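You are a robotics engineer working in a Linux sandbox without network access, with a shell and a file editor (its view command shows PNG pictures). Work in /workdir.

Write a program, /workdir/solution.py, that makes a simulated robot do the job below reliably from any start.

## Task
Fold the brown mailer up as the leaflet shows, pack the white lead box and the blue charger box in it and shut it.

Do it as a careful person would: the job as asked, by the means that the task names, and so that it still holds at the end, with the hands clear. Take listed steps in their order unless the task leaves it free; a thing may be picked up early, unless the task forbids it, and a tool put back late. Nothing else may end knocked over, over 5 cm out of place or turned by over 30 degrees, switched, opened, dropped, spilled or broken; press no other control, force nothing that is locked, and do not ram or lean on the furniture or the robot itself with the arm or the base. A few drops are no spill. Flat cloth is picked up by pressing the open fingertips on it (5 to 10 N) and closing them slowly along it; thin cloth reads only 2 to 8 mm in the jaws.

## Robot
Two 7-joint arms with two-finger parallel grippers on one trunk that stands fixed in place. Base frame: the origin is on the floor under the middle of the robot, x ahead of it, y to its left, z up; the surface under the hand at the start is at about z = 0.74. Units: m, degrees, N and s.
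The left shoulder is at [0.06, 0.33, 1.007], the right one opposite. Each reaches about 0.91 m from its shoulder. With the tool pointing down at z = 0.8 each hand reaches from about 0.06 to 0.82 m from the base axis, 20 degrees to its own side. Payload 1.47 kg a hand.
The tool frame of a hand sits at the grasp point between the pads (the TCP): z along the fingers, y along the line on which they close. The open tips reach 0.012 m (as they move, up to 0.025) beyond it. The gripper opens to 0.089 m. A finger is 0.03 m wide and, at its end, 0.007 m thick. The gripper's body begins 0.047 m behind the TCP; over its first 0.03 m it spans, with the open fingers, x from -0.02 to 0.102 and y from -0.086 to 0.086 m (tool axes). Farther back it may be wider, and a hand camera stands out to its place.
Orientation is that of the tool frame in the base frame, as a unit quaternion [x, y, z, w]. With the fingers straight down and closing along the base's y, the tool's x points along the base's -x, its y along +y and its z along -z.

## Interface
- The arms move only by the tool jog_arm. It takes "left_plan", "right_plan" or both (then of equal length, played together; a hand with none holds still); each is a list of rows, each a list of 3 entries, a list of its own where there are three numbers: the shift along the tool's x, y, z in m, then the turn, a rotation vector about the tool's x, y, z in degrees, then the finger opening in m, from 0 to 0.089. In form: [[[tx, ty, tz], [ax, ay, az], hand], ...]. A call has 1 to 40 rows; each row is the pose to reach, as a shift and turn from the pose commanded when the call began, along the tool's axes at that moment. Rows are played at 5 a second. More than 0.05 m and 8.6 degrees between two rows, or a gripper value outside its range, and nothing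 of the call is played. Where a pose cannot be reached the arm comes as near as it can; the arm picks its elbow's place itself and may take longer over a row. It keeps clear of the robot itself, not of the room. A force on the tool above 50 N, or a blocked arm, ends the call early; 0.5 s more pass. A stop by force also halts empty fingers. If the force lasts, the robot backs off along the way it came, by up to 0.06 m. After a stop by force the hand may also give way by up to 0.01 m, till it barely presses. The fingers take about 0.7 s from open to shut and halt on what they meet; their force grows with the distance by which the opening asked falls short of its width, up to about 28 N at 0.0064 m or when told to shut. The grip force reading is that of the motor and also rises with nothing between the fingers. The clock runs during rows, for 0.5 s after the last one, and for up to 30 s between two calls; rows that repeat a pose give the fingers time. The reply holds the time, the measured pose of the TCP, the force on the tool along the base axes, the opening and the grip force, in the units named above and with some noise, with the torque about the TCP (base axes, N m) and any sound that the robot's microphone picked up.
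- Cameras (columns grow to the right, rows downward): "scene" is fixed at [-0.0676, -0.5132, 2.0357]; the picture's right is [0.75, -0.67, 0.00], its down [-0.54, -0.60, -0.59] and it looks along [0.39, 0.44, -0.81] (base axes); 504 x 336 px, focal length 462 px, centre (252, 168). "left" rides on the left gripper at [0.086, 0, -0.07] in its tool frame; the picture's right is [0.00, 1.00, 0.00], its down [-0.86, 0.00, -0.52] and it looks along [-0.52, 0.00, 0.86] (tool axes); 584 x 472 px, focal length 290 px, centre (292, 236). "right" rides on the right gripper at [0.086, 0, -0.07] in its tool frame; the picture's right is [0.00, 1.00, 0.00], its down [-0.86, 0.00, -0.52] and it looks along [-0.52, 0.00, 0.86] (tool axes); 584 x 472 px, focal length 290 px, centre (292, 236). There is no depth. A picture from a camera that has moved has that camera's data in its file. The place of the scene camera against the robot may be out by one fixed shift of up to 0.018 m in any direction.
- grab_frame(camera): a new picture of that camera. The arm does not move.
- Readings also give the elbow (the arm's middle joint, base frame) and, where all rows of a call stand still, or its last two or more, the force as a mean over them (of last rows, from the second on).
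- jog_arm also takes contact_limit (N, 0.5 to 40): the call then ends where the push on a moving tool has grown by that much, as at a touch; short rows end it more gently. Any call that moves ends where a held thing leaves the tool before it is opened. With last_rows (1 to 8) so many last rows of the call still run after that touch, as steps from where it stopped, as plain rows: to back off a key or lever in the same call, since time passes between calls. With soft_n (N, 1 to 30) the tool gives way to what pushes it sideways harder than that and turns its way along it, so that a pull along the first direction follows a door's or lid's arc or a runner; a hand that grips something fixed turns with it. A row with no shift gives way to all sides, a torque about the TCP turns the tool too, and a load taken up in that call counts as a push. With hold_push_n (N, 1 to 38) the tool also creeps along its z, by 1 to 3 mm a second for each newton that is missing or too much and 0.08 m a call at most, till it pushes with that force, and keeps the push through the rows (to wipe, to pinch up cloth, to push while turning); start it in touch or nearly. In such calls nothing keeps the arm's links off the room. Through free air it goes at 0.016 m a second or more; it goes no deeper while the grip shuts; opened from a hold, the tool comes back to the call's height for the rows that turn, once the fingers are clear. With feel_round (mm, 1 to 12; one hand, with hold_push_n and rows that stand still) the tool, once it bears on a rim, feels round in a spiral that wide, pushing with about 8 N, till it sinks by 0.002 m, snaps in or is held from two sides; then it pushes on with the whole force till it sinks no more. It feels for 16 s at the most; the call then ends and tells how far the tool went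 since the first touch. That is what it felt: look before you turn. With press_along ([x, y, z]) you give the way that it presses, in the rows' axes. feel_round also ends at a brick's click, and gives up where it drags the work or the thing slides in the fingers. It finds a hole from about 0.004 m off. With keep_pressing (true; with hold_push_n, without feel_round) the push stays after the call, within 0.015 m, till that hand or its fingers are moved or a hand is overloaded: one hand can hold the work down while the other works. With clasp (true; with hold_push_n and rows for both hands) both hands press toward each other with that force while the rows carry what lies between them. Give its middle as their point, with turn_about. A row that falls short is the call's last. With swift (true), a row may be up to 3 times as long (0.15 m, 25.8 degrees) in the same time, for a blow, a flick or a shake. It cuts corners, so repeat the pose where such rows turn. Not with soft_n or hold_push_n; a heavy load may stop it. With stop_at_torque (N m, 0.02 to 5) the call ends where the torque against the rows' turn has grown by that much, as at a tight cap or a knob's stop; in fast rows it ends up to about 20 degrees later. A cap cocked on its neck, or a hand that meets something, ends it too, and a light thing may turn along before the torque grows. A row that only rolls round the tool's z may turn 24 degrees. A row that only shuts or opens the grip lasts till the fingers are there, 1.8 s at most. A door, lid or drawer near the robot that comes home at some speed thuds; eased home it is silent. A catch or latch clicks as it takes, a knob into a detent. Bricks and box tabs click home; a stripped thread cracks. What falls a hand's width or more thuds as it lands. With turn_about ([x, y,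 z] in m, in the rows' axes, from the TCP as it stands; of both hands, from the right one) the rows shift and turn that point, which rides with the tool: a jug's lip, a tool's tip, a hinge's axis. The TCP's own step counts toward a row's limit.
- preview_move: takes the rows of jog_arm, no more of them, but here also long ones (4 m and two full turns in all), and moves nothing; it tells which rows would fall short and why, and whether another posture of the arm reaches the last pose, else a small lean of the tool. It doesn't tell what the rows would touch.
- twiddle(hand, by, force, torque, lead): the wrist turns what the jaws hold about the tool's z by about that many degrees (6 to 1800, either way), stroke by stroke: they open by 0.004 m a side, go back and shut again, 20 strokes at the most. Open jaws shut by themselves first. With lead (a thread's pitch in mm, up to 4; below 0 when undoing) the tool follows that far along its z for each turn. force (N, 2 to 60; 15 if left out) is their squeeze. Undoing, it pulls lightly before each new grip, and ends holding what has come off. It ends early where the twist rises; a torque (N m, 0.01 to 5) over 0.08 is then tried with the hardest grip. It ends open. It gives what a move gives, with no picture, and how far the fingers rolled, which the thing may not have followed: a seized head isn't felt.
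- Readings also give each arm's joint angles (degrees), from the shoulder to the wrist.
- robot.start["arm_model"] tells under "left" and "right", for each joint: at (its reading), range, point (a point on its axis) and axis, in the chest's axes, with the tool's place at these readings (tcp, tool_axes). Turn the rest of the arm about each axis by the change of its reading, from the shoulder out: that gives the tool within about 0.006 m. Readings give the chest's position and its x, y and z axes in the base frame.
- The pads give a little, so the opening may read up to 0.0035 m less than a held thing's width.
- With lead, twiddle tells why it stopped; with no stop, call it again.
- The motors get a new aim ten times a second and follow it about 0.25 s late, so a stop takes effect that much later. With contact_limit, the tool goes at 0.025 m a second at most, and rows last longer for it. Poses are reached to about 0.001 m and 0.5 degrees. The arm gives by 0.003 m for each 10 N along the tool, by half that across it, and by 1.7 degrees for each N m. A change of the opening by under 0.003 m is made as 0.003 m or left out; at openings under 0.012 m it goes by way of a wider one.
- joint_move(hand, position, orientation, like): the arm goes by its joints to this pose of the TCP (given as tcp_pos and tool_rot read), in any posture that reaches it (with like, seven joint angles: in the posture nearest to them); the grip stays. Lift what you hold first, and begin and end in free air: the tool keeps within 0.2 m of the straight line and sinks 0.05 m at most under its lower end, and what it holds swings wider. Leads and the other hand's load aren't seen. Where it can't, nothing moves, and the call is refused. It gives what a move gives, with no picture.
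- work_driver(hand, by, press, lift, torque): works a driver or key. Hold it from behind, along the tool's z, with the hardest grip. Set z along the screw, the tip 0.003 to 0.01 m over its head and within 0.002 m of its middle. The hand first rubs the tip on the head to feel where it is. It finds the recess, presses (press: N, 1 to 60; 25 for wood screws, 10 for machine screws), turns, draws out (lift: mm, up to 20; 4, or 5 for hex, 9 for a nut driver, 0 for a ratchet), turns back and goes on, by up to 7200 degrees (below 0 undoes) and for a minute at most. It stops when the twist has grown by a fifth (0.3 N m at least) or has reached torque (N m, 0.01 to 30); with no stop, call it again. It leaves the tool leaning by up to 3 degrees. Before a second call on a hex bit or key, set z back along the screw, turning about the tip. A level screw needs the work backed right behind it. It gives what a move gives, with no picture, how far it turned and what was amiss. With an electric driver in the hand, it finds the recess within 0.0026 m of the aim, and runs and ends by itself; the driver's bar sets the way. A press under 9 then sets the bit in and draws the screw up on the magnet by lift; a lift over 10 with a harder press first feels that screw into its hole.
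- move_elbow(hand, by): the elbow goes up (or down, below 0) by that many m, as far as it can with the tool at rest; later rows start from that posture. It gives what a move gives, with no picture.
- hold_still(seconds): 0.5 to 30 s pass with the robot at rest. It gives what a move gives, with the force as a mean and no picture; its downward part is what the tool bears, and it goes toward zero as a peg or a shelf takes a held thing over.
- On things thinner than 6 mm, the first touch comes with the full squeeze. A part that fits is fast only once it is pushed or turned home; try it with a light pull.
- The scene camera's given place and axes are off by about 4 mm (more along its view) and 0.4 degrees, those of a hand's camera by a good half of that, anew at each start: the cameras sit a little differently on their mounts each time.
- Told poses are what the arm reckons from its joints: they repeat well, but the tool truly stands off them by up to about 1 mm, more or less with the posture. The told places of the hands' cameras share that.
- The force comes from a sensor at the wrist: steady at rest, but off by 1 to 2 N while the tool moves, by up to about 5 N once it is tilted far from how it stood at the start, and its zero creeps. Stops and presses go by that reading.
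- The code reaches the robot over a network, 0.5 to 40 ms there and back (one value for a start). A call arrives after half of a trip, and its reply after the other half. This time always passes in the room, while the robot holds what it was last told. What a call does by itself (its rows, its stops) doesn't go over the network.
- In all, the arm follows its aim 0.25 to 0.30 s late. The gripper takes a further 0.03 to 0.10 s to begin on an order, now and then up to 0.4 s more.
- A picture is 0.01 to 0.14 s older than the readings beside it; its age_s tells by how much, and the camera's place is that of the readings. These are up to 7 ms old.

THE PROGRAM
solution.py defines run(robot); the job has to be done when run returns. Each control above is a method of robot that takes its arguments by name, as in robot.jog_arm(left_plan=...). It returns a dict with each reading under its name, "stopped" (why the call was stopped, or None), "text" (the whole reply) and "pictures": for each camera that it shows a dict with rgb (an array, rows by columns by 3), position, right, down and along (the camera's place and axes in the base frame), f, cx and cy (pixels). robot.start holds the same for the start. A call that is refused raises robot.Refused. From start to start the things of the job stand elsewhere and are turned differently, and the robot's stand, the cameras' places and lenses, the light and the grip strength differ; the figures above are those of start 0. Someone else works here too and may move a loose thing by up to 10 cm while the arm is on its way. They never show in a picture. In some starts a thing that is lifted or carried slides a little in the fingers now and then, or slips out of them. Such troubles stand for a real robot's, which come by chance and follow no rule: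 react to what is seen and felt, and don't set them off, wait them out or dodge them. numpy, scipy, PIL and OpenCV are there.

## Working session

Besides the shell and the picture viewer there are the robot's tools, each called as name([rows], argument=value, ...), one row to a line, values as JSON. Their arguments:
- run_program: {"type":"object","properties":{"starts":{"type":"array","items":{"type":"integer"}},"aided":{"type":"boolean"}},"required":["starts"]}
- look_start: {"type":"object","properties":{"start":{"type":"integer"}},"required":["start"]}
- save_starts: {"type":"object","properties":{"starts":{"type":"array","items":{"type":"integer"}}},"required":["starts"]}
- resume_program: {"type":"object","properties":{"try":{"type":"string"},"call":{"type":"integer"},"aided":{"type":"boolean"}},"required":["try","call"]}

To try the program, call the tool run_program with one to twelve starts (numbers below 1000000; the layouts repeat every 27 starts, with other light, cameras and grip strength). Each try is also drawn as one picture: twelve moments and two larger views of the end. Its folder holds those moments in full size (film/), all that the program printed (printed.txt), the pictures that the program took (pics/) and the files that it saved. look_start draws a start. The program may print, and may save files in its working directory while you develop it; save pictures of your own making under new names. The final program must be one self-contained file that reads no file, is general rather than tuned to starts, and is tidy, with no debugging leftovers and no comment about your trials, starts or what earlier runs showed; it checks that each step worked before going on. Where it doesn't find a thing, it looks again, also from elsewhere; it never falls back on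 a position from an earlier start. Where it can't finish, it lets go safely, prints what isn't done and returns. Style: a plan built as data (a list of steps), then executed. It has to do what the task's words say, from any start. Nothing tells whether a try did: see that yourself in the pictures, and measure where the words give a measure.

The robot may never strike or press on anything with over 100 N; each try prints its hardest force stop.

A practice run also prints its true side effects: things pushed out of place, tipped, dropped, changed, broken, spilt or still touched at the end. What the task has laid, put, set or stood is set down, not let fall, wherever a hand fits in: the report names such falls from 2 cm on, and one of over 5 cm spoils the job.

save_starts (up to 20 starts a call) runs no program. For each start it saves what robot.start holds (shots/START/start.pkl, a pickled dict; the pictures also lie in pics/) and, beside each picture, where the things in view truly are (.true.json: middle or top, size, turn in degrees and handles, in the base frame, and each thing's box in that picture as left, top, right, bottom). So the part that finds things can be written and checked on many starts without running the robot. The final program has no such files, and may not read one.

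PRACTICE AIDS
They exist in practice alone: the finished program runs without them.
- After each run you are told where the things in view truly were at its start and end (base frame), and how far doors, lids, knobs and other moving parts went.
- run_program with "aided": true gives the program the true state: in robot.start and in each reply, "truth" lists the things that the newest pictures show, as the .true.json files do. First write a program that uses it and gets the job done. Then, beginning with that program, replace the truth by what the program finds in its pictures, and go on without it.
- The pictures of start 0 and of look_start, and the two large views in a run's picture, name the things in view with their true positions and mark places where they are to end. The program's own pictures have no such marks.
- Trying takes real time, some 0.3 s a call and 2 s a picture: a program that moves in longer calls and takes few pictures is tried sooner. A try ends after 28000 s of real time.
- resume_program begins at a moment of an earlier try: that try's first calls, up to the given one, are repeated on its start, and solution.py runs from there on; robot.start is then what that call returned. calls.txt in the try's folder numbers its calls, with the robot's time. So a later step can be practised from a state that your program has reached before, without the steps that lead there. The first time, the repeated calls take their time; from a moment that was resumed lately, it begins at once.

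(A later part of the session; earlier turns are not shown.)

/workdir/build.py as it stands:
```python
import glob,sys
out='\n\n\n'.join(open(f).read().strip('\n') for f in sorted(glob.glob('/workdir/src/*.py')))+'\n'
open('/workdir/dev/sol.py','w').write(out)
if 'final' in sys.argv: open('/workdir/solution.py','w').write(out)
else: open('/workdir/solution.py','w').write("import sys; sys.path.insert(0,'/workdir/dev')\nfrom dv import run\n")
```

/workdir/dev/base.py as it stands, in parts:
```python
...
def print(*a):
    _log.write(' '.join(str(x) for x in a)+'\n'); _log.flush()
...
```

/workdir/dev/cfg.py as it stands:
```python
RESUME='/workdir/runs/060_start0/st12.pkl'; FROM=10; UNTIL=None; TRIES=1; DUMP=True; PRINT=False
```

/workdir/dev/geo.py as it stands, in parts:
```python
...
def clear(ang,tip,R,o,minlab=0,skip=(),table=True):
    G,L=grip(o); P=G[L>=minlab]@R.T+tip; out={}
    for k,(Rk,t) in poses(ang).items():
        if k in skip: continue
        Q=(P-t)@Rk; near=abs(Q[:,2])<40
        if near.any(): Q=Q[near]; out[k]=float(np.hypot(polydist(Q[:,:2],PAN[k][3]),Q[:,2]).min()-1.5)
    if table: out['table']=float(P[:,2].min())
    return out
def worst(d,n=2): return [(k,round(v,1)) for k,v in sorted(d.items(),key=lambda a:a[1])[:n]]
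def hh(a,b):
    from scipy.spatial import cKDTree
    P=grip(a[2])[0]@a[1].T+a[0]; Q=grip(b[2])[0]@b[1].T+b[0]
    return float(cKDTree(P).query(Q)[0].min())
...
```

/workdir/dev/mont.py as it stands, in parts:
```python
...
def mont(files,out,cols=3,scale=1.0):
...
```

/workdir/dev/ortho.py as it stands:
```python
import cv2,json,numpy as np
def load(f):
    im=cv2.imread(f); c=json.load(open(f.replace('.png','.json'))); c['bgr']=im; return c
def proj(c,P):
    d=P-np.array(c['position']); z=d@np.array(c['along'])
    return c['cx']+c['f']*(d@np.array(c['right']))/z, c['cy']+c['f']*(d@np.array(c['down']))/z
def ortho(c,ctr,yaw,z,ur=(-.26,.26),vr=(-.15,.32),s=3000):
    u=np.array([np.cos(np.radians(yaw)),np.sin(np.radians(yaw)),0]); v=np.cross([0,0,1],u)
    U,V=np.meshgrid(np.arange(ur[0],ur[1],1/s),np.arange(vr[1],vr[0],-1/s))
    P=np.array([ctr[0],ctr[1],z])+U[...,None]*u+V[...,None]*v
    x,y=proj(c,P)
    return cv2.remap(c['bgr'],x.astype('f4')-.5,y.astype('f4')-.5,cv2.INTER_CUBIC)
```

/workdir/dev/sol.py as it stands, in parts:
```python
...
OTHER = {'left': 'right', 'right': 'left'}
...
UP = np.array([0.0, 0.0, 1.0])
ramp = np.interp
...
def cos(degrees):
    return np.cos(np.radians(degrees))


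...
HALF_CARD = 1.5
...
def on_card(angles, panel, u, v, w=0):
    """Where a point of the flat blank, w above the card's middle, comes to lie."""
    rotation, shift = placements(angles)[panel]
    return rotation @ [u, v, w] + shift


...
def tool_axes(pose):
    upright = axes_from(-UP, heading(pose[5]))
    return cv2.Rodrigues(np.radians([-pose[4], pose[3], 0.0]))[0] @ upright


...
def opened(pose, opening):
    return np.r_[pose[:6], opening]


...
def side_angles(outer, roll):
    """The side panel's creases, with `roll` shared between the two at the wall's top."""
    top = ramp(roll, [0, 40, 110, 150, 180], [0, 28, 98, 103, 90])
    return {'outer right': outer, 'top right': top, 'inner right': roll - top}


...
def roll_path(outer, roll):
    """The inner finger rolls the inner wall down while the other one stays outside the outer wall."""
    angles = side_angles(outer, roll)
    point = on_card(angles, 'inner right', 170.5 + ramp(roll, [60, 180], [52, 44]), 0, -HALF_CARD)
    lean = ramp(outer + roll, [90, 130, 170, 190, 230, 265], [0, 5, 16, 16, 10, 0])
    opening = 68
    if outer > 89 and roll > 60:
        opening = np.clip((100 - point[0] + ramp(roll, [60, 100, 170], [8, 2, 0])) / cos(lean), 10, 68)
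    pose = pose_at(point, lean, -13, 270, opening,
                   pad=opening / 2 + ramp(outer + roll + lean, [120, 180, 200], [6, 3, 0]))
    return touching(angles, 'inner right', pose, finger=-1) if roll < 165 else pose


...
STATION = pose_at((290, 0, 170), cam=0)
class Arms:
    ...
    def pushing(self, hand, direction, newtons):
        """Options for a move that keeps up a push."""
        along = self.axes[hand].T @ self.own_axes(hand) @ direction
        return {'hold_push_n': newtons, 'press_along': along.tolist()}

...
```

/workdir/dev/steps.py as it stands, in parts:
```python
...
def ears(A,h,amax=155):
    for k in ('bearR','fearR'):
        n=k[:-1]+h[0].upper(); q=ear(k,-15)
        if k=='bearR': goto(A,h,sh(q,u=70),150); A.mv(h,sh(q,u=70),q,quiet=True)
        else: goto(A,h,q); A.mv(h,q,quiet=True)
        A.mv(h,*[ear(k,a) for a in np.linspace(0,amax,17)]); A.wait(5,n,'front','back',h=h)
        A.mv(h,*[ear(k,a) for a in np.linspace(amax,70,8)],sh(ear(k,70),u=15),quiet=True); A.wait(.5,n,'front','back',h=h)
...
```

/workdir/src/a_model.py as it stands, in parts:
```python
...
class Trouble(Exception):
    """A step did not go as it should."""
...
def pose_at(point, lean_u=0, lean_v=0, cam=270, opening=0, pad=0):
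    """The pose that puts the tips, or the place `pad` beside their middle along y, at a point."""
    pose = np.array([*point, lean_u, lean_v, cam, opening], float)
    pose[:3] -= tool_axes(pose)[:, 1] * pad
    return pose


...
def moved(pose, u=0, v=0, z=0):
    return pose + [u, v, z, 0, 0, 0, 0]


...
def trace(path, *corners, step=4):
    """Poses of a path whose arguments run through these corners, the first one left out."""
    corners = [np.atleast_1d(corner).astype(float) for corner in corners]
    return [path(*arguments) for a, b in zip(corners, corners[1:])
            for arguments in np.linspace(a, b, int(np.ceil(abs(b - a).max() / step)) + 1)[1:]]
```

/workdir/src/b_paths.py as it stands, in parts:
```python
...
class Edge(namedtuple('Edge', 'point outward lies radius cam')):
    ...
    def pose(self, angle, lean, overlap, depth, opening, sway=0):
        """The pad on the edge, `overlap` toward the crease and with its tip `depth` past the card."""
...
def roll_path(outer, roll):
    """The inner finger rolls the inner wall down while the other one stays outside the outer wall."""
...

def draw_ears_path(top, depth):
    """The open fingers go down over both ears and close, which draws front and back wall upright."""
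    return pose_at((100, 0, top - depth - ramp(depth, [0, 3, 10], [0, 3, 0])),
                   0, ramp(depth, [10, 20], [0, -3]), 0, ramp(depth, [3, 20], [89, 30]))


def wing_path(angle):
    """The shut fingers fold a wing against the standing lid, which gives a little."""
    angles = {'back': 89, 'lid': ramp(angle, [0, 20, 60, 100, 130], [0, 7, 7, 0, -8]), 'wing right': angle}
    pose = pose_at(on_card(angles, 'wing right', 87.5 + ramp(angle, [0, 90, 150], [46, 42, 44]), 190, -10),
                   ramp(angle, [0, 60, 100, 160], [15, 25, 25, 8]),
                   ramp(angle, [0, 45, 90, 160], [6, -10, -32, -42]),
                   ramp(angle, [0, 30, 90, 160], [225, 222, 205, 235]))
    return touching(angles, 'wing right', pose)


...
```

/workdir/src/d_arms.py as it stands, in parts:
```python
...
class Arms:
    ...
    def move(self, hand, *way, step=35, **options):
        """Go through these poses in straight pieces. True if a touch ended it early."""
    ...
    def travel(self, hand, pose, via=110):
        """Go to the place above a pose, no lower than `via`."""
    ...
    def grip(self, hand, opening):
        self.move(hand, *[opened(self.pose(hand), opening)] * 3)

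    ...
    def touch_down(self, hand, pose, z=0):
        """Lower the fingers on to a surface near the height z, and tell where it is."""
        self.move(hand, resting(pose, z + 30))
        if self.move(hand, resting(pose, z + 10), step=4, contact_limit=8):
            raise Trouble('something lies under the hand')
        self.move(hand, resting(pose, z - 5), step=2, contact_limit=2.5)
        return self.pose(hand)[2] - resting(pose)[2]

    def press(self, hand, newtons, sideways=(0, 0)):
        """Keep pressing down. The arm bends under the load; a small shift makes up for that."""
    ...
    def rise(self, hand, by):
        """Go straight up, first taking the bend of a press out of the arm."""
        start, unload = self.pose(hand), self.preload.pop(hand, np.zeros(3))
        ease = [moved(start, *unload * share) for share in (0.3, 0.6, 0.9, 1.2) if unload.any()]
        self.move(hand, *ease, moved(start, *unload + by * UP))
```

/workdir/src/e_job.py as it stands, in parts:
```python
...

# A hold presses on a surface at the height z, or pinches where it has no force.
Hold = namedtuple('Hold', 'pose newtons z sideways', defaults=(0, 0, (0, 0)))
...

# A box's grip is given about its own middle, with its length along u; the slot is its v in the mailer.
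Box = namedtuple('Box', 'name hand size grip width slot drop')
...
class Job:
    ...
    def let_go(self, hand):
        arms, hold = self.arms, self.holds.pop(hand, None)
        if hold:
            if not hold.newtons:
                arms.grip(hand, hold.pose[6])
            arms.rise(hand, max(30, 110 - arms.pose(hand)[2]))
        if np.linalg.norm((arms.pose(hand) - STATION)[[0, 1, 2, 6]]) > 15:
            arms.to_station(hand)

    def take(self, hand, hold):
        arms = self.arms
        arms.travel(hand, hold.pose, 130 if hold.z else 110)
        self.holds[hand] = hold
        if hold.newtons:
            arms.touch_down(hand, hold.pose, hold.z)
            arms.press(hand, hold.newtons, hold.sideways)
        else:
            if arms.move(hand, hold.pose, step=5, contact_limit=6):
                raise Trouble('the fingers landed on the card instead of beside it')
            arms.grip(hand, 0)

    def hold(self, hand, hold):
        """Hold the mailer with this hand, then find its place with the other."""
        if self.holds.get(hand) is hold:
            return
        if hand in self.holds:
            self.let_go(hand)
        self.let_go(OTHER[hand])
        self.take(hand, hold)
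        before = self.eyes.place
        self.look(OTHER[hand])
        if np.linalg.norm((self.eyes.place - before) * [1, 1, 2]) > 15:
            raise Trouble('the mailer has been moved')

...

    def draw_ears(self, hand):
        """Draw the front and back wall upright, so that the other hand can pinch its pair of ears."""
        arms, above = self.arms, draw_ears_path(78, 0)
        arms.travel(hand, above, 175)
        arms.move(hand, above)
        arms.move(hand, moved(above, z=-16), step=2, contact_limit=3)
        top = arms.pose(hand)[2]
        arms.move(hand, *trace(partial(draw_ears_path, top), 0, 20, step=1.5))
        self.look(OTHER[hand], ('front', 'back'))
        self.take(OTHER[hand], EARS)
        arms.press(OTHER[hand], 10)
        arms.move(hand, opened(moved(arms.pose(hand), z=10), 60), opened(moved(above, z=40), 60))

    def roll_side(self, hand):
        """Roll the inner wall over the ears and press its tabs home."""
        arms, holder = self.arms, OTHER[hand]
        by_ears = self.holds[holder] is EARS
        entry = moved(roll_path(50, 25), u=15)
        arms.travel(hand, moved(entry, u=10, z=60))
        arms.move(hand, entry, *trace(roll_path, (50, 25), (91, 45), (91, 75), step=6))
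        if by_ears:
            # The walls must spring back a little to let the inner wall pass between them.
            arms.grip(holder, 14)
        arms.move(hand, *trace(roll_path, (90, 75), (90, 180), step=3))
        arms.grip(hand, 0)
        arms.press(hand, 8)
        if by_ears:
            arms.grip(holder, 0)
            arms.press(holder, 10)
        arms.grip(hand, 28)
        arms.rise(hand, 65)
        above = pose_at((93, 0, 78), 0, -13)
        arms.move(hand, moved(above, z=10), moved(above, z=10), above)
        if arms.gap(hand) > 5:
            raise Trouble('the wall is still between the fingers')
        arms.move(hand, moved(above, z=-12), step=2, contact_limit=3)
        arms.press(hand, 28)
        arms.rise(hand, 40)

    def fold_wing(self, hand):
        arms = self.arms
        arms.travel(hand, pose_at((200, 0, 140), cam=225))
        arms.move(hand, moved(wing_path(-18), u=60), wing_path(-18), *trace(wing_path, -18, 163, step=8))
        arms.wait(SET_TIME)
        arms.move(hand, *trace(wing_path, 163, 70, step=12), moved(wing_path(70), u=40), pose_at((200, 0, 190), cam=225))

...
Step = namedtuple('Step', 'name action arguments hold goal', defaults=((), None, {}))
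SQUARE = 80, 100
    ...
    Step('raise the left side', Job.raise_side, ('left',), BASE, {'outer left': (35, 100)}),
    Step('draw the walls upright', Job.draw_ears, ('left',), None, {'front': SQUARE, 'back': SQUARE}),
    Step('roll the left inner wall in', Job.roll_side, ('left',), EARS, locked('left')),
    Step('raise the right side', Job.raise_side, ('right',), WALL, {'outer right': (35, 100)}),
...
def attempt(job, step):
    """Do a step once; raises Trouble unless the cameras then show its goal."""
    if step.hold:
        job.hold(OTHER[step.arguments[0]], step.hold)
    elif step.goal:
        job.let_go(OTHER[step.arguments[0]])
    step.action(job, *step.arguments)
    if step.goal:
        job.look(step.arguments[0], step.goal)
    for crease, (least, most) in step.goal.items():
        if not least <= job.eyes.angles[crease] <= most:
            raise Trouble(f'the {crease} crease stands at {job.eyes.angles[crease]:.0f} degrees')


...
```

```bash
cd /workdir; dev/L | cut -c1-200 | head -42; ls runs/061_start0/film
```

```text
/workdir/runs/061_start0/
== step 10 draw the walls upright from call 311
312 t609   r[ 39.2   1.5 106.7] F[ 0. -0.  0.] o0 j[20, 13, 103] AT[420.  -3. -91.   0.] blue[ 471. -343.  180.   11.    0.] whit[563. 469. 119.   9.   0.]  
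313 t612   r[289.8  -0.3 170.4] F[-0. -0.  0.] o0 j[4, 2, 96]  
314 t614   l[100.6   0.  174.4] F[ 1.  0. -0.] o89 j[15, 17, 120]  
315 t615   l[100.3  -0.9  78.3] F[ 0.  1. -0.] o89 j[16, 17, 124]  
316 t618   l[100.3   1.3  69.2] F[1. 0. 1.] o89 j[16, 17, 124] STOP 
317 t627   l[98.6  0.7 53.5] F[ 1. -1.  9.] o29 j[17, 17, 128] front=92 back=89 lid=-0 bearL=87  
318 t628   |lF[ 1. -0.  8.] r[190.3 -50.1 240.2] F[ 0. -0.  0.] o0 j[7, 9, 121]  
320 t630   |lF[ 1. -1.  9.] r[289.8   0.9 168.9] F[-0. -0.  0.] o0 j[-1, 6, 114]  
321 t636 join  |lF[ 1. -1.  8.] r[290.2   0.3 170.3] F[-0. -0.  0.] o0 j[15, -8, -140]  
322 t638   |lF[ 1. -1.  8.] r[ 98.6   1.5 109.8] F[ 0. -0.  0.] o26 j[29, 5, -141]  
323 t643   |lF[ 1. -1.  8.] r[97.2  1.4 22.3] F[ 0. -0.  0.] o26 j[28, 5, -135]  
324 t645   |lF[ 0. -0.  8.] r[96.2  1.6 21.5] F[-3.  0.  0.] o3 j[28, 5, -135] bearR=89  
325 t648   |lF[ 0. -0.  8.] r[95.7  1.5 21.4] F[-3.  1.  9.] o3 j[28, 5, -134] fearR=89  
326 t650   l[ 99.1  -1.2 117.3] F[ 0.  0. -1.] o60 j[16, 17, 122] |rF[-2.  0. 10.]  
327 t651   l[190.  -50.6 240. ] F[ 0.  1. -0.] o0 j[11, 6, 120] |rF[-1.  0. 10.]  
## 10 draw the walls upright @311 t651 [421.  -4. -91.] front=92 back=89 lid=-1 bearR=89
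== step 11 roll the left inner wall in from call 328
329 t653   l[289.9   1.2 170.5] F[ 1.  0. -0.] o0 j[3, 4, 115] |rF[-1. -0. 10.]  
330 t659 join  l[290.2  -0.1 169.8] F[ 0.  0. -0.] o0 j[15, -8, -142] |rF[-0.  0. 10.]  
331 t660   l[232.3   0.6 165.9] F[ 1.  0. -1.] o68 j[22, -5, -158] |rF[-1. -1. 11.]  
332 t664   l[77.   1.6 78. ] F[1. 0. 1.] o67 j[35, 1, -164] |rF[-0.  0. 10.] fearL=90 bearL=90 outerL=90 topL=60 innerL=16  
333 t665   r[97.7 -1.6 14.8] F[-0. -0. -0.] o14 j[29, 5, -134] front=82 fearR=87 bearR=84 AT[421.  -5. -91.   0.]  
334 t673   l[94.7  0.3 22.1] F[-0.  1. -0.] o10 j[55, -21, -130] topL=69 innerL=111  
335 t674   l[94.7  0.3 22.1] F[-0.  1. -0.] o9 j[55, -21, -130]  
336 t677   l[94.2  1.3 21.8] F[-0.  1.  7.] o9 j[56, -21, -128]  
337 t678   |lF[-0. -0.  7.] r[96.9 -1.8 15.4] F[-2.  1.  0.] o3 j[28, 5, -134] bearR=88  
338 t681   |lF[0. 1. 7.] r[96.6 -1.9 15. ] F[-2. -1. 11.] o3 j[28, 5, -133]  
339 t682   l[95.3 -1.6 17.1] F[-1.  0. -1.] o28 j[55, -20, -130] |rF[-2. -1. 11.] topL=65 innerL=106  
340 t684   l[94.9  1.3 86.2] F[ 0.  0. -0.] o28 j[55, -19, -131] |rF[-2. -1. 11.] fearL=87 bearL=85 outerL=55 topL=40 innerL=67  
341 t685   l[92.8 -0.2 77.1] F[-0.  1.  0.] o0 j[55, -19, -131] |rF[-2. -0.  8.] outerL=51 topL=42 innerL=72  
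342 t687   l[92.2  0.5 74.2] F[0. 1. 1.] o0 j[55, -19, -130] |rF[-2. -1. 11.] innerL=74 STOP 
343 t689   l[88.4  0.4 72.4] F[-3.  2. 27.] o0 j[54, -19, -129] |rF[-2.  1.  9.] fearL=92 bearL=92 outerL=54 innerL=76  
344 t690   l[87.2  0.5 72.2] F[-2. -0. 29.] o0 j[54, -18, -129] |rF[-2. -0. 10.]  
345 t692   l[ 91.6   0.9 105.4] F[ 0.  0. -0.] o0 j[54, -18, -130] |rF[-2. -1. 10.] front=84 fearL=87 bearL=85 outerL=51 topL=40 innerL=66  
346 t694   l[  70.3 -129.8  231.2] F[ 0.  0. -0.] o0 j[60, -7, -122] |rF[-2. -1. 10.] back=84  
## 11 roll the left inner wall in @328 t694 [422.  -5. -91.] front=84 back=84 topL=40 innerL=66
## !! Could not roll the left inner wall in: the outer left crease stands at 51 degrees
348 t696   l[  71.2 -130.7  230.5] F[ 0.  0. -0.] o20 j[60, -7, -122] |rF[-2. -1. 10.]  
349 t698   l[290.6   0.4 169.9] F[-0.  0. -0.] o0 j[42, -33, -134] |rF[-2. -0. 10.]  
350 t700   r[97.7 -5.2  7.9] F[ 0. -0.  0.] o26 j[28, 5, -133] front=77 back=74 bearR=84  
00_0s.png
01_25s.png
02_60s.png
03_84s.png
04_120s.png
05_155s.png
06_218s.png
07_281s.png
08_395s.png
09_495s.png
10_645s.png
11_703s.png
```

```bash
cd /workdir; cat > dev/ed.py <<'E'
class F:
    def __init__(s,p): s.p='/workdir/'+p; s.s=open(s.p).read()
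    def rep(s,a,b,n=1):
        assert s.s.count(a)==n,(s.s.count(a),a); s.s=s.s.replace(a,b); s.w(); return s
    def between(s,a,b,new):
        i=s.s.index(a); j=s.s.index(b,i); s.s=s.s[:i]+new+s.s[j:]; s.w(); return s
    def w(s): open(s.p,'w').write(s.s)
E
python3 - <<'E'
import sys; sys.path.insert(0,'dev')
from ed import F
f=F('src/b_paths.py')
f.between("def draw_ears_path(","def wing_path",'''def draw_ears_path(depth):
    """The open fingers go down on both ears and close, which draws front and back wall upright."""
    return pose_at((100, 0, 69 - depth - ramp(depth, [0, 3, 10], [0, 3, 0])),
                   0, ramp(depth, [10, 20], [0, -3]), 0, ramp(depth, [3, 20], [89, 30]))


''')
f=F('src/e_job.py')
f.between("# A hold presses","# A box's grip",'''# A hold presses on a surface at the height z, pinches a wall, or bears on the top edges of the ears.
Hold = namedtuple('Hold', 'kind pose newtons z sideways', defaults=(0, 0, (0, 0)))
BASE_BEHIND_FRONT = Hold('press', pose_at((0, 35, 0), 25, 10, 150), 30, sideways=(0, -3))
BASE_BEFORE_BACK = Hold('press', pose_at((40, -5, 0), 20, 0, 180), 25)
SIDE_PANEL = Hold('press', pose_at((205, 0, 0), 10, 0, 0, 70), 20)
BASE = Hold('press', pose_at((40, 0, 0), 18, 0, 0), 25)
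RIM = Hold('press', pose_at((104, 10, 66), 28, 0, 0), 20, z=60)
WALL = Hold('pinch', pose_at((94, -25, 45), 0, -18, 270, 34))
EARS = Hold('bear', draw_ears_path(-15), z=70)

''')
f.between("        if hold:\n            if not hold.newtons:","        if np.linalg.norm((arms.pose(hand) - STATION)",'''        if hold:
            if hold.kind == 'pinch':
                arms.grip(hand, hold.pose[6])
            arms.rise(hand, max(30, 110 - arms.pose(hand)[2]))
''')
f.between("        if hold.newtons:\n","    def hold(",'''        if hold.kind == 'press':
            arms.touch_down(hand, hold.pose, hold.z)
            arms.press(hand, hold.newtons, hold.sideways)
        elif hold.kind == 'bear':
            arms.move(hand, hold.pose, *trace(draw_ears_path, -15, 0, step=5), *trace(draw_ears_path, 0, 11, step=1.5))
        elif arms.move(hand, hold.pose, step=5, contact_limit=6):
            raise Trouble('the fingers landed on the wall instead of beside it')
        else:
            arms.grip(hand, 0)

''')
f.between("    def draw_ears(self","    def roll_side","")
f.between("        by_ears = self.holds","        arms.rise(hand, 65)",'''        entry = moved(roll_path(50, 25), u=15)
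        arms.travel(hand, moved(entry, u=10, z=60))
        arms.move(hand, entry, *trace(roll_path, (50, 25), (91, 45), (91, 75), step=6),
                  *trace(roll_path, (90, 75), (90, 180), step=3))
        if self.holds[holder] is EARS:
            # The inner wall has passed between front and back wall, which may now close on it.
            arms.move(holder, *trace(draw_ears_path, 11, 20, step=1.5))
        arms.grip(hand, 0)
        arms.press(hand, 8)
        arms.grip(hand, 28)
''')
f.rep("    Step('draw the walls upright', Job.draw_ears, ('left',), None, {'front': SQUARE, 'back': SQUARE}),\n","")
f.rep("    elif step.goal:\n        job.let_go(OTHER[step.arguments[0]])\n","")
f=F('dev/dv.py')
E
python3 build.py
```

```text
(no output)
```

resume_program(try="060_start0", call=311, aided=true)

```text
start 0: the program ran to its end; ended at 670 s after 29 calls; force stops 0; side effects: none; picture: runs/062_start0/film.png
truly, at the start (base frame, m): brown mailer middle [0.494, 0.072, 0.741], turned -79.0 degrees; white lead box middle [0.563, 0.469, 0.749], turned 119.0 degrees; brown mailer inside top [0.498, 0.073, 0.743], turned -79.0 degrees; blue charger box middle [0.595, -0.254, 0.751], turned 138.0 degrees; brown mailer left inner wall middle [0.455, 0.27, 0.741], turned to 0.0 degrees (shut 90.0, open 0.0); brown mailer left wall top middle [0.461, 0.236, 0.741], turned to 0.0 degrees (shut 90.0, open 0.0); brown mailer left outer wall middle [0.468, 0.2, 0.741], turned to -0.0 degrees (shut 90.0, open 0.0); brown mailer left back ear middle [0.559, 0.208, 0.741], turned to 0.0 degrees (shut 90.0, open 0.0); brown mailer left front ear middle [0.382, 0.173, 0.741], turned to -0.0 degrees (shut 90.0, open 0.0); brown mailer left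 lid wing middle [0.651, 0.216, 0.741], turned to 0.0 degrees (shut 90.0, open 0.0); brown mailer back wall middle [0.584, 0.09, 0.741], turned to -0.0 degrees (shut 90.0, open 0.0); brown mailer front wall middle [0.404, 0.054, 0.741], turned to 0.0 degrees (shut 90.0, open 0.0); brown mailer lid middle [0.672, 0.107, 0.741], turned to -0.0 degrees (shut 90.0, open 0.0); brown mailer tuck flap middle [0.756, 0.124, 0.741], turned to -0.0 degrees (shut 90.0, open 0.0); brown mailer right back ear middle [0.606, -0.03, 0.741], turned to 0.0 degrees (shut 90.0, open 0.0); brown mailer right outer wall middle [0.519, -0.057, 0.741], turned to -0.0 degrees (shut 90.0, open 0.0)
truly, at the end (base frame, m): brown mailer middle [0.421, -0.001, 0.741], turned -91.0 degrees; white lead box middle [0.563, 0.469, 0.749], turned 119.0 degrees; brown mailer inside top [0.425, -0.001, 0.743], turned -91.0 degrees; blue charger box middle [0.471, -0.343, 0.751], turned 180.0 degrees; brown mailer left wall top middle [0.424, 0.137, 0.796], turned to 39.6 degrees (shut 90.0, open 0.0); brown mailer right inner wall middle [0.417, -0.203, 0.743], turned to -0.0 degrees (shut 90.0, open 0.0); brown mailer left lid wing middle [0.513, 0.109, 0.861], turned to 0.0 degrees (shut 90.0, open 0.0); brown mailer right lid wing middle [0.509, -0.114, 0.861], turned to -0.8 degrees (shut 90.0, open 0.0); brown mailer left inner wall middle [0.423, 0.107, 0.811], turned to 66.7 degrees (shut 90.0, open 0.0); brown mailer right wall top middle [0.418, -0.168, 0.742], turned to 0.1 degrees (shut 90.0, open 0.0); brown mailer left outer wall middle [0.423, 0.118, 0.767], turned to 52.2 degrees (shut 90.0, open 0.0); brown mailer right outer wall middle [0.419, -0.132, 0.742], turned to 0.8 degrees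 (shut 90.0, open 0.0); brown mailer left back ear middle [0.465, 0.096, 0.779], turned to 84.6 degrees (shut 90.0, open 0.0); brown mailer left front ear middle [0.382, 0.096, 0.778], turned to 86.9 degrees (shut 90.0, open 0.0); brown mailer right back ear middle [0.462, -0.099, 0.779], turned to 84.3 degrees (shut 90.0, open 0.0); brown mailer right front ear middle [0.379, -0.097, 0.778], turned to 85.1 degrees (shut 90.0, open 0.0)
truly, parts that move: brown mailer left inner wall turns from 90 (shut) to 0 (open) degrees: 0 at the start, 0 to 112.9 on the way, 66.7 at the end; brown mailer left wall top turns from 90 (shut) to 0 (open) degrees: 0 at the start, 0 to 74.3 on the way, 39.6 at the end; brown mailer left outer wall turns from 90 (shut) to 0 (open) degrees: -0 at the start, -0 to 90.1 on the way, 52.2 at the end; brown mailer left back ear turns from 90 (shut) to 0 (open) degrees: 0 at the start, 0 to 97.2 on the way, 84.6 at the end; brown mailer left front ear turns from 90 (shut) to 0 (open) degrees: -0 at the start, -0 to 95.5 on the way, 86.9 at the end; brown mailer left lid wing turns from 90 (shut) to 0 (open) degrees: 0 at the start, 0 to 0 on the way, 0 at the end; brown mailer back wall turns from 90 (shut) to 0 (open) degrees: -0 at the start, -0 to 88.7 on the way, 74.2 at the end; brown mailer front wall turns from 90 (shut) to 0 (open) degrees: 0 at the start, 0 to 91.7 on the way, 76.6 at the end
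Could not roll the left inner wall in: the outer left crease stands at 52 degrees
Not done: roll the left inner wall in; raise the right side; roll the right inner wall in; pack the blue charger box; pack the white lead box; turn in the right wing; turn in the left wing; crease the tuck; shut the lid
```

```bash
cd /workdir; dev/S;  dev/L | awk '/== step 11/{exit} 1' | cut -c1-200
```

```text
/workdir/runs/062_start0/
10 roll the left inner wall in @311 t663 [421.  -1. -91.] front=90 back=87 lid=3 topL=40 innerL=67
!! Could not roll the left inner wall in: the outer left crease stands at 52 degrees
!! Not done: roll the left inner wall in; raise the right side; roll the right inner wall in; pack the blue charger box; pack the white lead box; turn in the right win
/workdir/runs/062_start0/
== step 10 roll the left inner wall in from call 311
312 t609   r[ 39.2   1.5 106.7] F[ 0. -0.  0.] o0 j[20, 13, 103] AT[420.  -3. -91.   0.] blue[ 471. -343.  180.   11.    0.] whit[563. 469. 119.   9.   0.]  
313 t612   r[290.5   0.2 170.1] F[-0.  0. -0.] o0 j[4, 2, 96]  
314 t613   l[290.1   0.4 169.8] F[ 0.  1. -0.] o0 j[5, 1, 95]  
315 t615   r[ 99.7   0.2 128.7] F[-0. -0.  0.] o89 j[14, 19, 123]  
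316 t620   r[99.3  1.3 61.2] F[ 0. -0.  6.] o60 j[14, 18, 126] front=88 back=81 lid=2  
317 t621   l[189.3 -51.2 239.2] F[1. 0. 0.] o0 j[10, 8, 120] |rF[0. 0. 5.]  
319 t623   l[290.2   0.2 170.1] F[ 1.  1. -0.] o0 j[2, 4, 114] |rF[ 0. -0.  7.]  
320 t628 join  l[289.5   0.1 170.4] F[ 0.  1. -0.] o0 j[16, -8, -142] |rF[ 0. -0.  6.]  
321 t631   l[233.3   0.1 165.3] F[ 0.  0. -1.] o68 j[20, -4, -159] |rF[ 0. -0.  7.]  
322 t640   l[83.7  0.8 24.3] F[1. 1. 2.] o32 j[48, -12, -143] |rF[-0. -1.  6.] fearL=89 bearL=89 outerL=89 topL=74 innerL=80  
323 t642   l[95.4  0.5 22.6] F[-1.  1. -1.] o10 j[54, -19, -129] |rF[-1. -1.  5.] topL=69 innerL=111  
324 t643   r[98.9  2.5 59.9] F[ 0. -1.  3.] o51 j[14, 18, 126] topL=67 STOP ['stopped in row 2 (left hand): the held thing left the tool; the commanded pose is now the measured one']
325 t645   r[98.7  2.3 53.3] F[ 0. -2. 11.] o29 j[14, 18, 129] front=91 back=88 wingR=-1  
326 t646   l[95.7  0.3 22.1] F[ 2.  0. -0.] o9 j[54, -19, -129] |rF[ 0. -1. 10.] innerL=113  
327 t649   l[95.7  0.2 21.9] F[ 4. -0.  9.] o9 j[54, -19, -129] |rF[ 0. -1. 10.]  
328 t650   l[95.7  0.2 21.9] F[-1.  1.  7.] o9 j[54, -19, -129] |rF[ 0. -2. 10.]  
329 t651   l[98.2 -1.7 16.9] F[-1.  0. -1.] o28 j[53, -19, -129] |rF[ 0. -1. 10.] innerL=107  
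330 t653   l[95.5  0.5 85.4] F[ 0.  1. -0.] o28 j[53, -18, -130] |rF[-0. -1.  9.] lid=-1 bearL=87 outerL=57 topL=40 innerL=68 AT[421.  -1. -91.   1.]  
331 t654   l[92.8 -0.1 77.9] F[0. 1. 0.] o0 j[53, -18, -130] |rF[-1. -1.  8.] outerL=51 innerL=72  
332 t656   l[92.4 -0.1 72.4] F[1. 0. 1.] o0 j[53, -18, -130] |rF[ 0. -1.  4.] lid=2 fearL=87 topL=44 innerL=76 STOP 
333 t659   l[90.6 -0.3 71.2] F[ 2.  1. 27.] o0 j[53, -17, -130] |rF[ 0. -1.  3.] fearL=96 bearL=97 topL=40 innerL=80  
334 t660   l[ 91.4   0.1 104.2] F[ 1.  1. -0.] o0 j[52, -16, -131] |rF[ 0. -0.  4.] fearL=87 bearL=85 innerL=67  
335 t663   l[  70.  -129.9  231.2] F[ 0.  1. -0.] o0 j[59, -5, -123] |rF[ 0. -0.  5.]  
## 10 roll the left inner wall in @311 t663 [421.  -1. -91.] front=90 back=87 lid=3 topL=40 innerL=67
## !! Could not roll the left inner wall in: the outer left crease stands at 52 degrees
337 t664   l[  67.6 -130.2  230.3] F[ 0.  0. -0.] o20 j[59, -5, -123] |rF[ 0. -0.  5.]  
338 t667   l[290.1   0.1 169.1] F[ 0.  1. -0.] o0 j[40, -32, -134] |rF[ 0. -0.  5.]  
339 t668   r[100.3   1.  107.8] F[-0. -0.  0.] o28 j[15, 19, 125] front=77 back=74  
340 t670   r[290.4   0.7 170.2] F[-0. -0. -0.] o0 j[4, 2, 96]  
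## !! Not done: roll the left inner wall in; raise the right side; roll the right inner wall in; pack the blue charger box; pack the white lead box; turn in the right wing; turn in the left wing; crea
```

```bash
cd /workdir; python3 - <<'E'
import sys; sys.path.insert(0,'dev')
from ed import F
f=F('src/b_paths.py')
f.rep("point = on_card(angles, 'inner right', 170.5 + ramp(roll, [60, 180], [52, 44]), 0, -HALF_CARD)","point = on_card(angles, 'inner right', 170.5 + ramp(roll, [60, 180], [52, 44]), 20, -HALF_CARD)")
f.rep("/ cos(lean), 10, 68)","/ cos(lean), 12, 68)")
f.rep("pose_at(point, lean, -13, 270, opening,","pose_at(point, lean, -25, 270, opening,")
f=F('src/e_job.py')
f.between("        if self.holds[holder] is EARS:","    def fold_wing",'''        arms.move(hand, moved(arms.pose(hand), z=-14), step=2, contact_limit=6)
        arms.press(hand, 28)
        arms.move(hand, *[opened(arms.pose(hand), 9)] * 8, **arms.pushing(hand, -UP, 28))
        arms.grip(hand, 28)
        arms.rise(hand, 90)

''')
f.rep("        arms, holder = self.arms, OTHER[hand]\n","        arms = self.arms\n")
E
python3 build.py; cat > dev/t4.py <<'E'
import sol,numpy as np
from geo import *
np.set_printoptions(precision=1,suppress=True,linewidth=200)
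B={'front':88,'back':84,'fearR':90,'bearR':90,'fearL':90,'bearL':90,'lid':0}
def H(q): return (q[:3],sol.tool_axes(q),q[6])
def mir(q): q=q.copy(); q[0]*=-1; q[3]*=-1; q[5]=540-q[5]; return q
if __name__=='__main__':
  for b,t in ((50,25),(91,45),(90,75),(90,100),(90,130),(90,150),(90,180)):
    a=sol.side_angles(b,t); q=sol.roll_path(b,t)
    print(b,t,q,worst(clear({**B,'outerR':b,'topR':a['top right'],'innerR':a['inner right']},*H(q)),5),round(hh(H(q),H(mir(sol.draw_ears_path(11))))),round(hh(H(q),H(mir(sol.WALL.pose)))))
E
cd dev; python3 t4.py; sed -i 's/UNTIL=None/UNTIL=13/' cfg.py
```

```text
50 25 [207.6  20.  105.3   0.  -25.  270.   68. ] [('innerR', 0.2), ('wingR', 42.4), ('topR', 46.3), ('outerR', 53.2), ('lid', 86.2)] 171 165
91 45 [ 99.   21.  109.6   6.7 -25.  270.   68. ] [('innerR', 0.0), ('wingR', 33.3), ('lid', 36.0), ('topR', 42.8), ('outerR', 46.6)] 71 85
90 75 [ 78.9  21.9  82.2  14.6 -25.  270.   65. ] [('innerR', -0.0), ('outerR', 10.1), ('topR', 10.1), ('bearR', 16.5), ('fearR', 25.1)] 63 67
90 100 [ 71.1  21.9  57.8  16.  -25.  270.   62.3] [('innerR', -0.1), ('outerR', 0.5), ('bearR', 3.2), ('topR', 5.5), ('fearR', 11.5)] 61 51
90 130 [ 74.7  21.   35.2  11.5 -25.  270.   48.2] [('outerR', -1.5), ('innerR', -0.1), ('bearR', 0.8), ('topR', 5.9), ('fearR', 6.1)] 71 48
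90 150 [ 81.3  20.5  25.7   7.1 -25.  270.   34. ] [('outerR', -1.5), ('innerR', 0.0), ('bearR', 1.0), ('topR', 4.1), ('fearR', 4.1)] 86 56
90 180 [ 95.5  20.   23.    0.  -25.  270.   12. ] [('innerR', -0.0), ('topR', 0.1), ('outerR', 2.0), ('bearR', 4.3), ('fearR', 4.3)] 95 75
```

resume_program(try="060_start0", call=311, aided=true)

```text
start 0: the program ran to its end; ended at 666 s after 26 calls; force stops 0; side effects: none; picture: runs/063_start0/film.png
truly, at the start (base frame, m): brown mailer middle [0.494, 0.072, 0.741], turned -79.0 degrees; white lead box middle [0.563, 0.469, 0.749], turned 119.0 degrees; brown mailer inside top [0.498, 0.073, 0.743], turned -79.0 degrees; blue charger box middle [0.595, -0.254, 0.751], turned 138.0 degrees; brown mailer left inner wall middle [0.455, 0.27, 0.741], turned to 0.0 degrees (shut 90.0, open 0.0); brown mailer left wall top middle [0.461, 0.236, 0.741], turned to 0.0 degrees (shut 90.0, open 0.0); brown mailer left outer wall middle [0.468, 0.2, 0.741], turned to -0.0 degrees (shut 90.0, open 0.0); brown mailer left back ear middle [0.559, 0.208, 0.741], turned to 0.0 degrees (shut 90.0, open 0.0); brown mailer left front ear middle [0.382, 0.173, 0.741], turned to -0.0 degrees (shut 90.0, open 0.0); brown mailer left lid wing middle [0.651, 0.216, 0.741], turned to 0.0 degrees (shut 90.0, open 0.0); brown mailer back wall middle [0.584, 0.09, 0.741], turned to -0.0 degrees (shut 90.0, open 0.0); brown mailer front wall middle [0.404, 0.054, 0.741], turned to 0.0 degrees (shut 90.0, open 0.0); brown mailer lid middle [0.672, 0.107, 0.741], turned to -0.0 degrees (shut 90.0, open 0.0); brown mailer tuck flap middle [0.756, 0.124, 0.741], turned to -0.0 degrees (shut 90.0, open 0.0); brown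 mailer right back ear middle [0.606, -0.03, 0.741], turned to 0.0 degrees (shut 90.0, open 0.0); brown mailer right outer wall middle [0.519, -0.057, 0.741], turned to -0.0 degrees (shut 90.0, open 0.0)
truly, at the end (base frame, m): brown mailer middle [0.422, 0.002, 0.741], turned -91.0 degrees; white lead box middle [0.563, 0.469, 0.749], turned 119.0 degrees; brown mailer inside top [0.426, 0.002, 0.743], turned -91.0 degrees; blue charger box middle [0.471, -0.343, 0.751], turned 180.0 degrees; brown mailer left wall top middle [0.423, 0.14, 0.796], turned to 40.9 degrees (shut 90.0, open 0.0); brown mailer right inner wall middle [0.419, -0.2, 0.743], turned to -0.0 degrees (shut 90.0, open 0.0); brown mailer left lid wing middle [0.513, 0.112, 0.861], turned to 0.0 degrees (shut 90.0, open 0.0); brown mailer right lid wing middle [0.51, -0.11, 0.861], turned to -0.3 degrees (shut 90.0, open 0.0); brown mailer left inner wall middle [0.423, 0.11, 0.812], turned to 64.7 degrees (shut 90.0, open 0.0); brown mailer right wall top middle [0.419, -0.165, 0.742], turned to 0.1 degrees (shut 90.0, open 0.0); brown mailer left outer wall middle [0.423, 0.121, 0.767], turned to 52.2 degrees (shut 90.0, open 0.0); brown mailer right outer wall middle [0.42, -0.129, 0.742], turned to 0.8 degrees (shut 90.0, open 0.0); brown mailer right back ear middle [0.463, -0.098, 0.779], turned to 80.2 degrees (shut 90.0, open 0.0); brown mailer right front ear middle [0.379, -0.096, 0.778], turned to 81.4 degrees (shut 90.0, open 0.0); brown mailer left back ear middle [0.465, 0.099, 0.779], turned to 84.6 degrees (shut 90.0, open 0.0); brown mailer left front ear middle [0.382, 0.099, 0.778], turned to 86.9 degrees (shut 90.0, open 0.0)
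truly, parts that move: brown mailer left inner wall turns from 90 (shut) to 0 (open) degrees: 0 at the start, 0 to 108.6 on the way, 64.7 at the end; brown mailer left wall top turns from 90 (shut) to 0 (open) degrees: 0 at the start, 0 to 74.5 on the way, 40.9 at the end; brown mailer left outer wall turns from 90 (shut) to 0 (open) degrees: -0 at the start, -0 to 90.2 on the way, 52.2 at the end; brown mailer left back ear turns from 90 (shut) to 0 (open) degrees: 0 at the start, 0 to 89.9 on the way, 84.6 at the end; brown mailer left front ear turns from 90 (shut) to 0 (open) degrees: -0 at the start, -0 to 89.8 on the way, 86.9 at the end; brown mailer left lid wing turns from 90 (shut) to 0 (open) degrees: 0 at the start, 0 to 0 on the way, 0 at the end; brown mailer back wall turns from 90 (shut) to 0 (open) degrees: -0 at the start, -0 to 83 on the way, 74.3 at the end; brown mailer front wall turns from 90 (shut) to 0 (open) degrees: 0 at the start, 0 to 89 on the way, 76.6 at the end
Could not roll the left inner wall in: the outer left crease stands at 52 degrees
Not done: roll the left inner wall in; raise the right side; roll the right inner wall in
```

```bash
cd /workdir; dev/L | sed -n '10,70p' | cut -c1-200
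```

```text
320 t625   l[290.1  -0.3 169.7] F[ 0.  0. -0.] o0 j[0, 6, 114] |rF[ 0. -0.  8.]  
321 t630 join  l[289.7   0.3 170.4] F[ 0.  1. -0.] o0 j[14, -6, -142] |rF[ 0. -0.  7.]  
322 t632   l[231.9  20.  164.6] F[ 1.  0. -1.] o68 j[16, 0, -151] |rF[ 0. -0.  7.]  
323 t641   l[83.4 20.2 25.3] F[2. 2. 1.] o32 j[33, -6, -73] |rF[ 0. -1.  7.] fearL=90 bearL=90 outerL=90 topL=74 innerL=80  
324 t644   l[94.2 19.2 23.8] F[-1.  1. -1.] o12 j[33, -3, -83] |rF[-0. -1.  3.] topL=70 innerL=108 STOP ['stopped in row 9 (left hand): the held thing left the tool; the commanded pose is now the meas
325 t645   l[94.5 20.4 23.5] F[-1.  1. -1.] o11 j[33, -3, -82] |rF[-0. -1.  3.]  
326 t647   l[94.8 19.3 16.9] F[-0.  1.  2.] o12 j[33, -4, -80] |rF[ 0. -1.  3.] front=86 STOP 
327 t649   l[94.9 19.1 15.6] F[-4.  5. 27.] o12 j[33, -4, -82] |rF[ 0. -2.  4.]  
328 t650   l[94.9 18.9 15.4] F[ 2. -1. 28.] o11 j[33, -3, -82] |rF[ 0. -1.  3.]  
329 t653   l[95.1 19.1 15.5] F[ 2. -1. 29.] o11 j[33, -4, -82] |rF[ 0. -1.  3.]  
330 t655   l[96.2 18.  16. ] F[1. 1. 1.] o28 j[32, -2, -86] |rF[ 0. -1.  4.] topL=67 innerL=104 AT[421.  -1. -91.   0.]  
331 t657   l[ 93.4  18.1 107.1] F[ 0.  1. -0.] o28 j[33, 2, -112] |rF[-0. -0.  5.] lid=3 fearL=87 bearL=85 outerL=52 topL=41 innerL=65 fearR=83 bearR=81 AT[422.   2. -91.   0.]  
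332 t659   l[  70.8 -130.8  228.9] F[ 0.  0. -0.] o0 j[49, 3, -127] |rF[-0. -0.  5.] front=84  
## 10 roll the left inner wall in @311 t659 [422.   2. -91.] front=84 back=81 lid=3 topL=41 innerL=65 fearR=83 bearR=81
## !! Could not roll the left inner wall in: the outer left crease stands at 52 degrees
334 t661   l[  65.3 -132.1  229.2] F[ 0.  0. -0.] o20 j[49, 3, -127] |rF[-0. -0.  5.]  
335 t663   l[291.1  -0.3 170.4] F[ 0.  0. -0.] o0 j[30, -23, -138] |rF[ 0. -0.  5.]  
336 t664   r[103.1  -0.8 107.5] F[-0. -0.  0.] o60 j[14, 19, 124] front=77 back=74  
337 t666   r[290.9   0.1 170. ] F[-0. -0.  0.] o0 j[3, 3, 96]  
## !! Not done: roll the left inner wall in; raise the right side; roll the right inner wall in
```

```bash
cd /workdir; ls runs/060_start0/pics | head -30 | tr '\n' ' '; python3 - <<'E'
import sys; sys.path.insert(0,'dev')
import ortho,cv2,numpy as np,mont
c=ortho.load('runs/060_start0/pics/065_right.png')
a=ortho.ortho(c,(.421,-.003),-90,.743,(.05,.26),(-.08,.08),4500)
b=cv2.resize(cv2.imread('runs/063_start0/pics/333_left.png'),None,fx=1.5,fy=1.5)
mont.mont([a,b],'dev/m.png',2)
E
```

```text
000_left.json 000_left.png 000_right.json 000_right.png 000_scene.json 000_scene.png 002_right.json 002_right.png 005_right.json 005_right.png 011_left.json 011_left.png 013_left.json 013_left.png 021_right.json 021_right.png 033_right.json 033_right.png 068_right.json 068_right.png 070_right.json 070_right.png 084_right.json 084_right.png 086_right.json 086_right.png 092_left.json 092_left.png 094_left.json 094_left.png [ WARN:0@0.015] global loadsave.cpp:275 findDecoder imread_('runs/060_start0/pics/065_right.png'): can't open/read file: check file path/integrity
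Traceback (most recent call last):
  File "<stdin>", line 3, in <module>
  File "/workdir/dev/ortho.py", line 3, in load
    im=cv2.imread(f); c=json.load(open(f.replace('.png','.json'))); c['bgr']=im; return c
                                  ~~~~^^^^^^^^^^^^^^^^^^^^^^^^^^^
FileNotFoundError: [Errno 2] No such file or directory: 'runs/060_start0/pics/065_right.json'
```

View /workdir/dev/m.png

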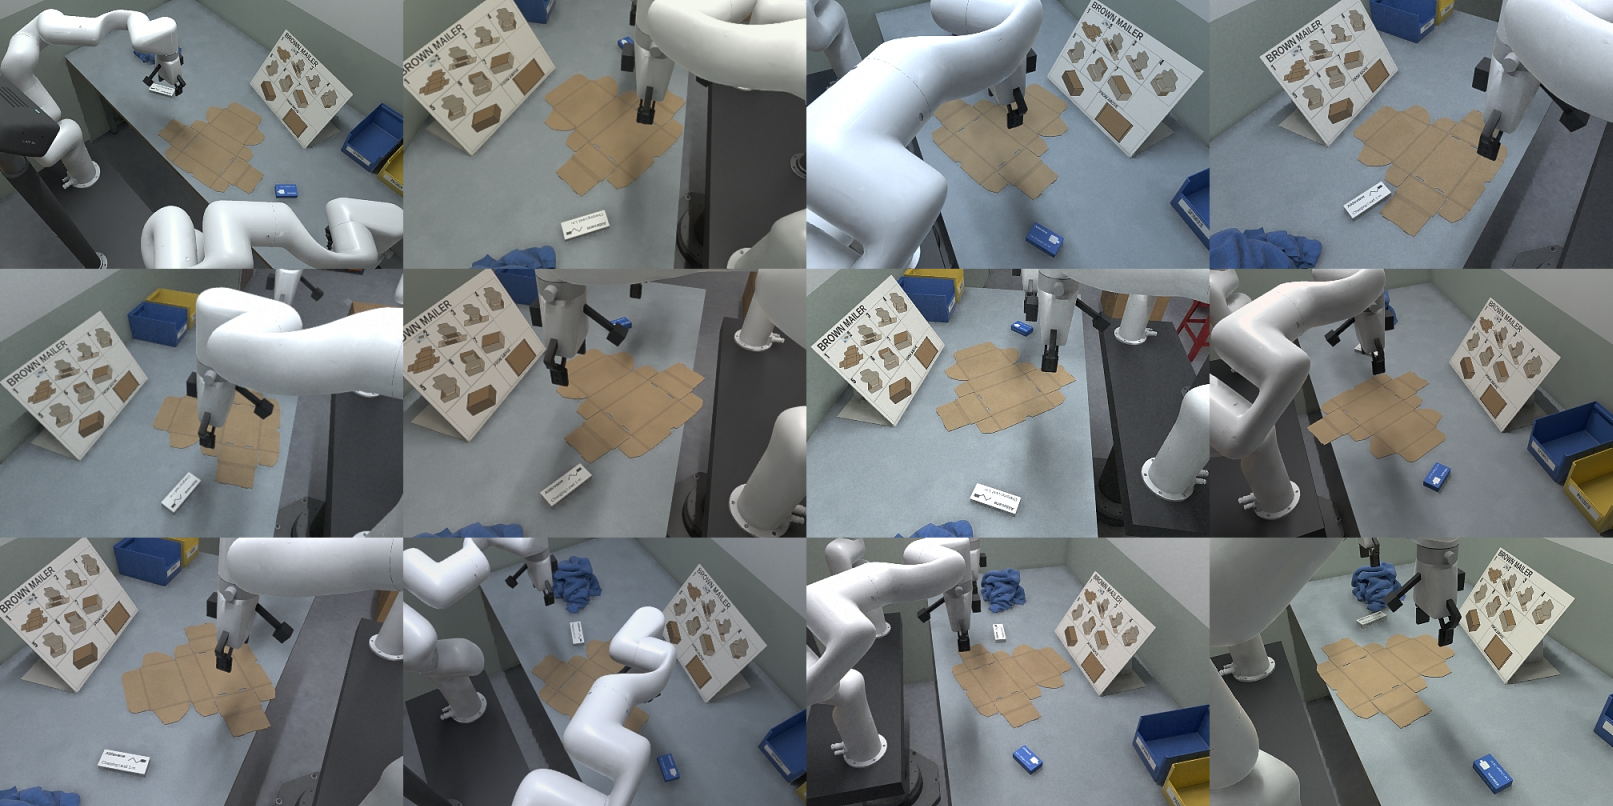

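```bash
cd /workdir; python3 - <<'E'
import sys,glob; sys.path.insert(0,'dev')
import ortho,cv2,numpy as np,mont
c=ortho.load('runs/060_start0/pics/084_right.png')
a=ortho.ortho(c,(.421,-.003),-90,.743,(.05,.26),(-.08,.08),3300)
b=cv2.imread(sorted(glob.glob('runs/063_start0/pics/*left.png'))[-1])
mont.mont([a,b],'dev/m.png',2)
E
```

```text
(no output)
```

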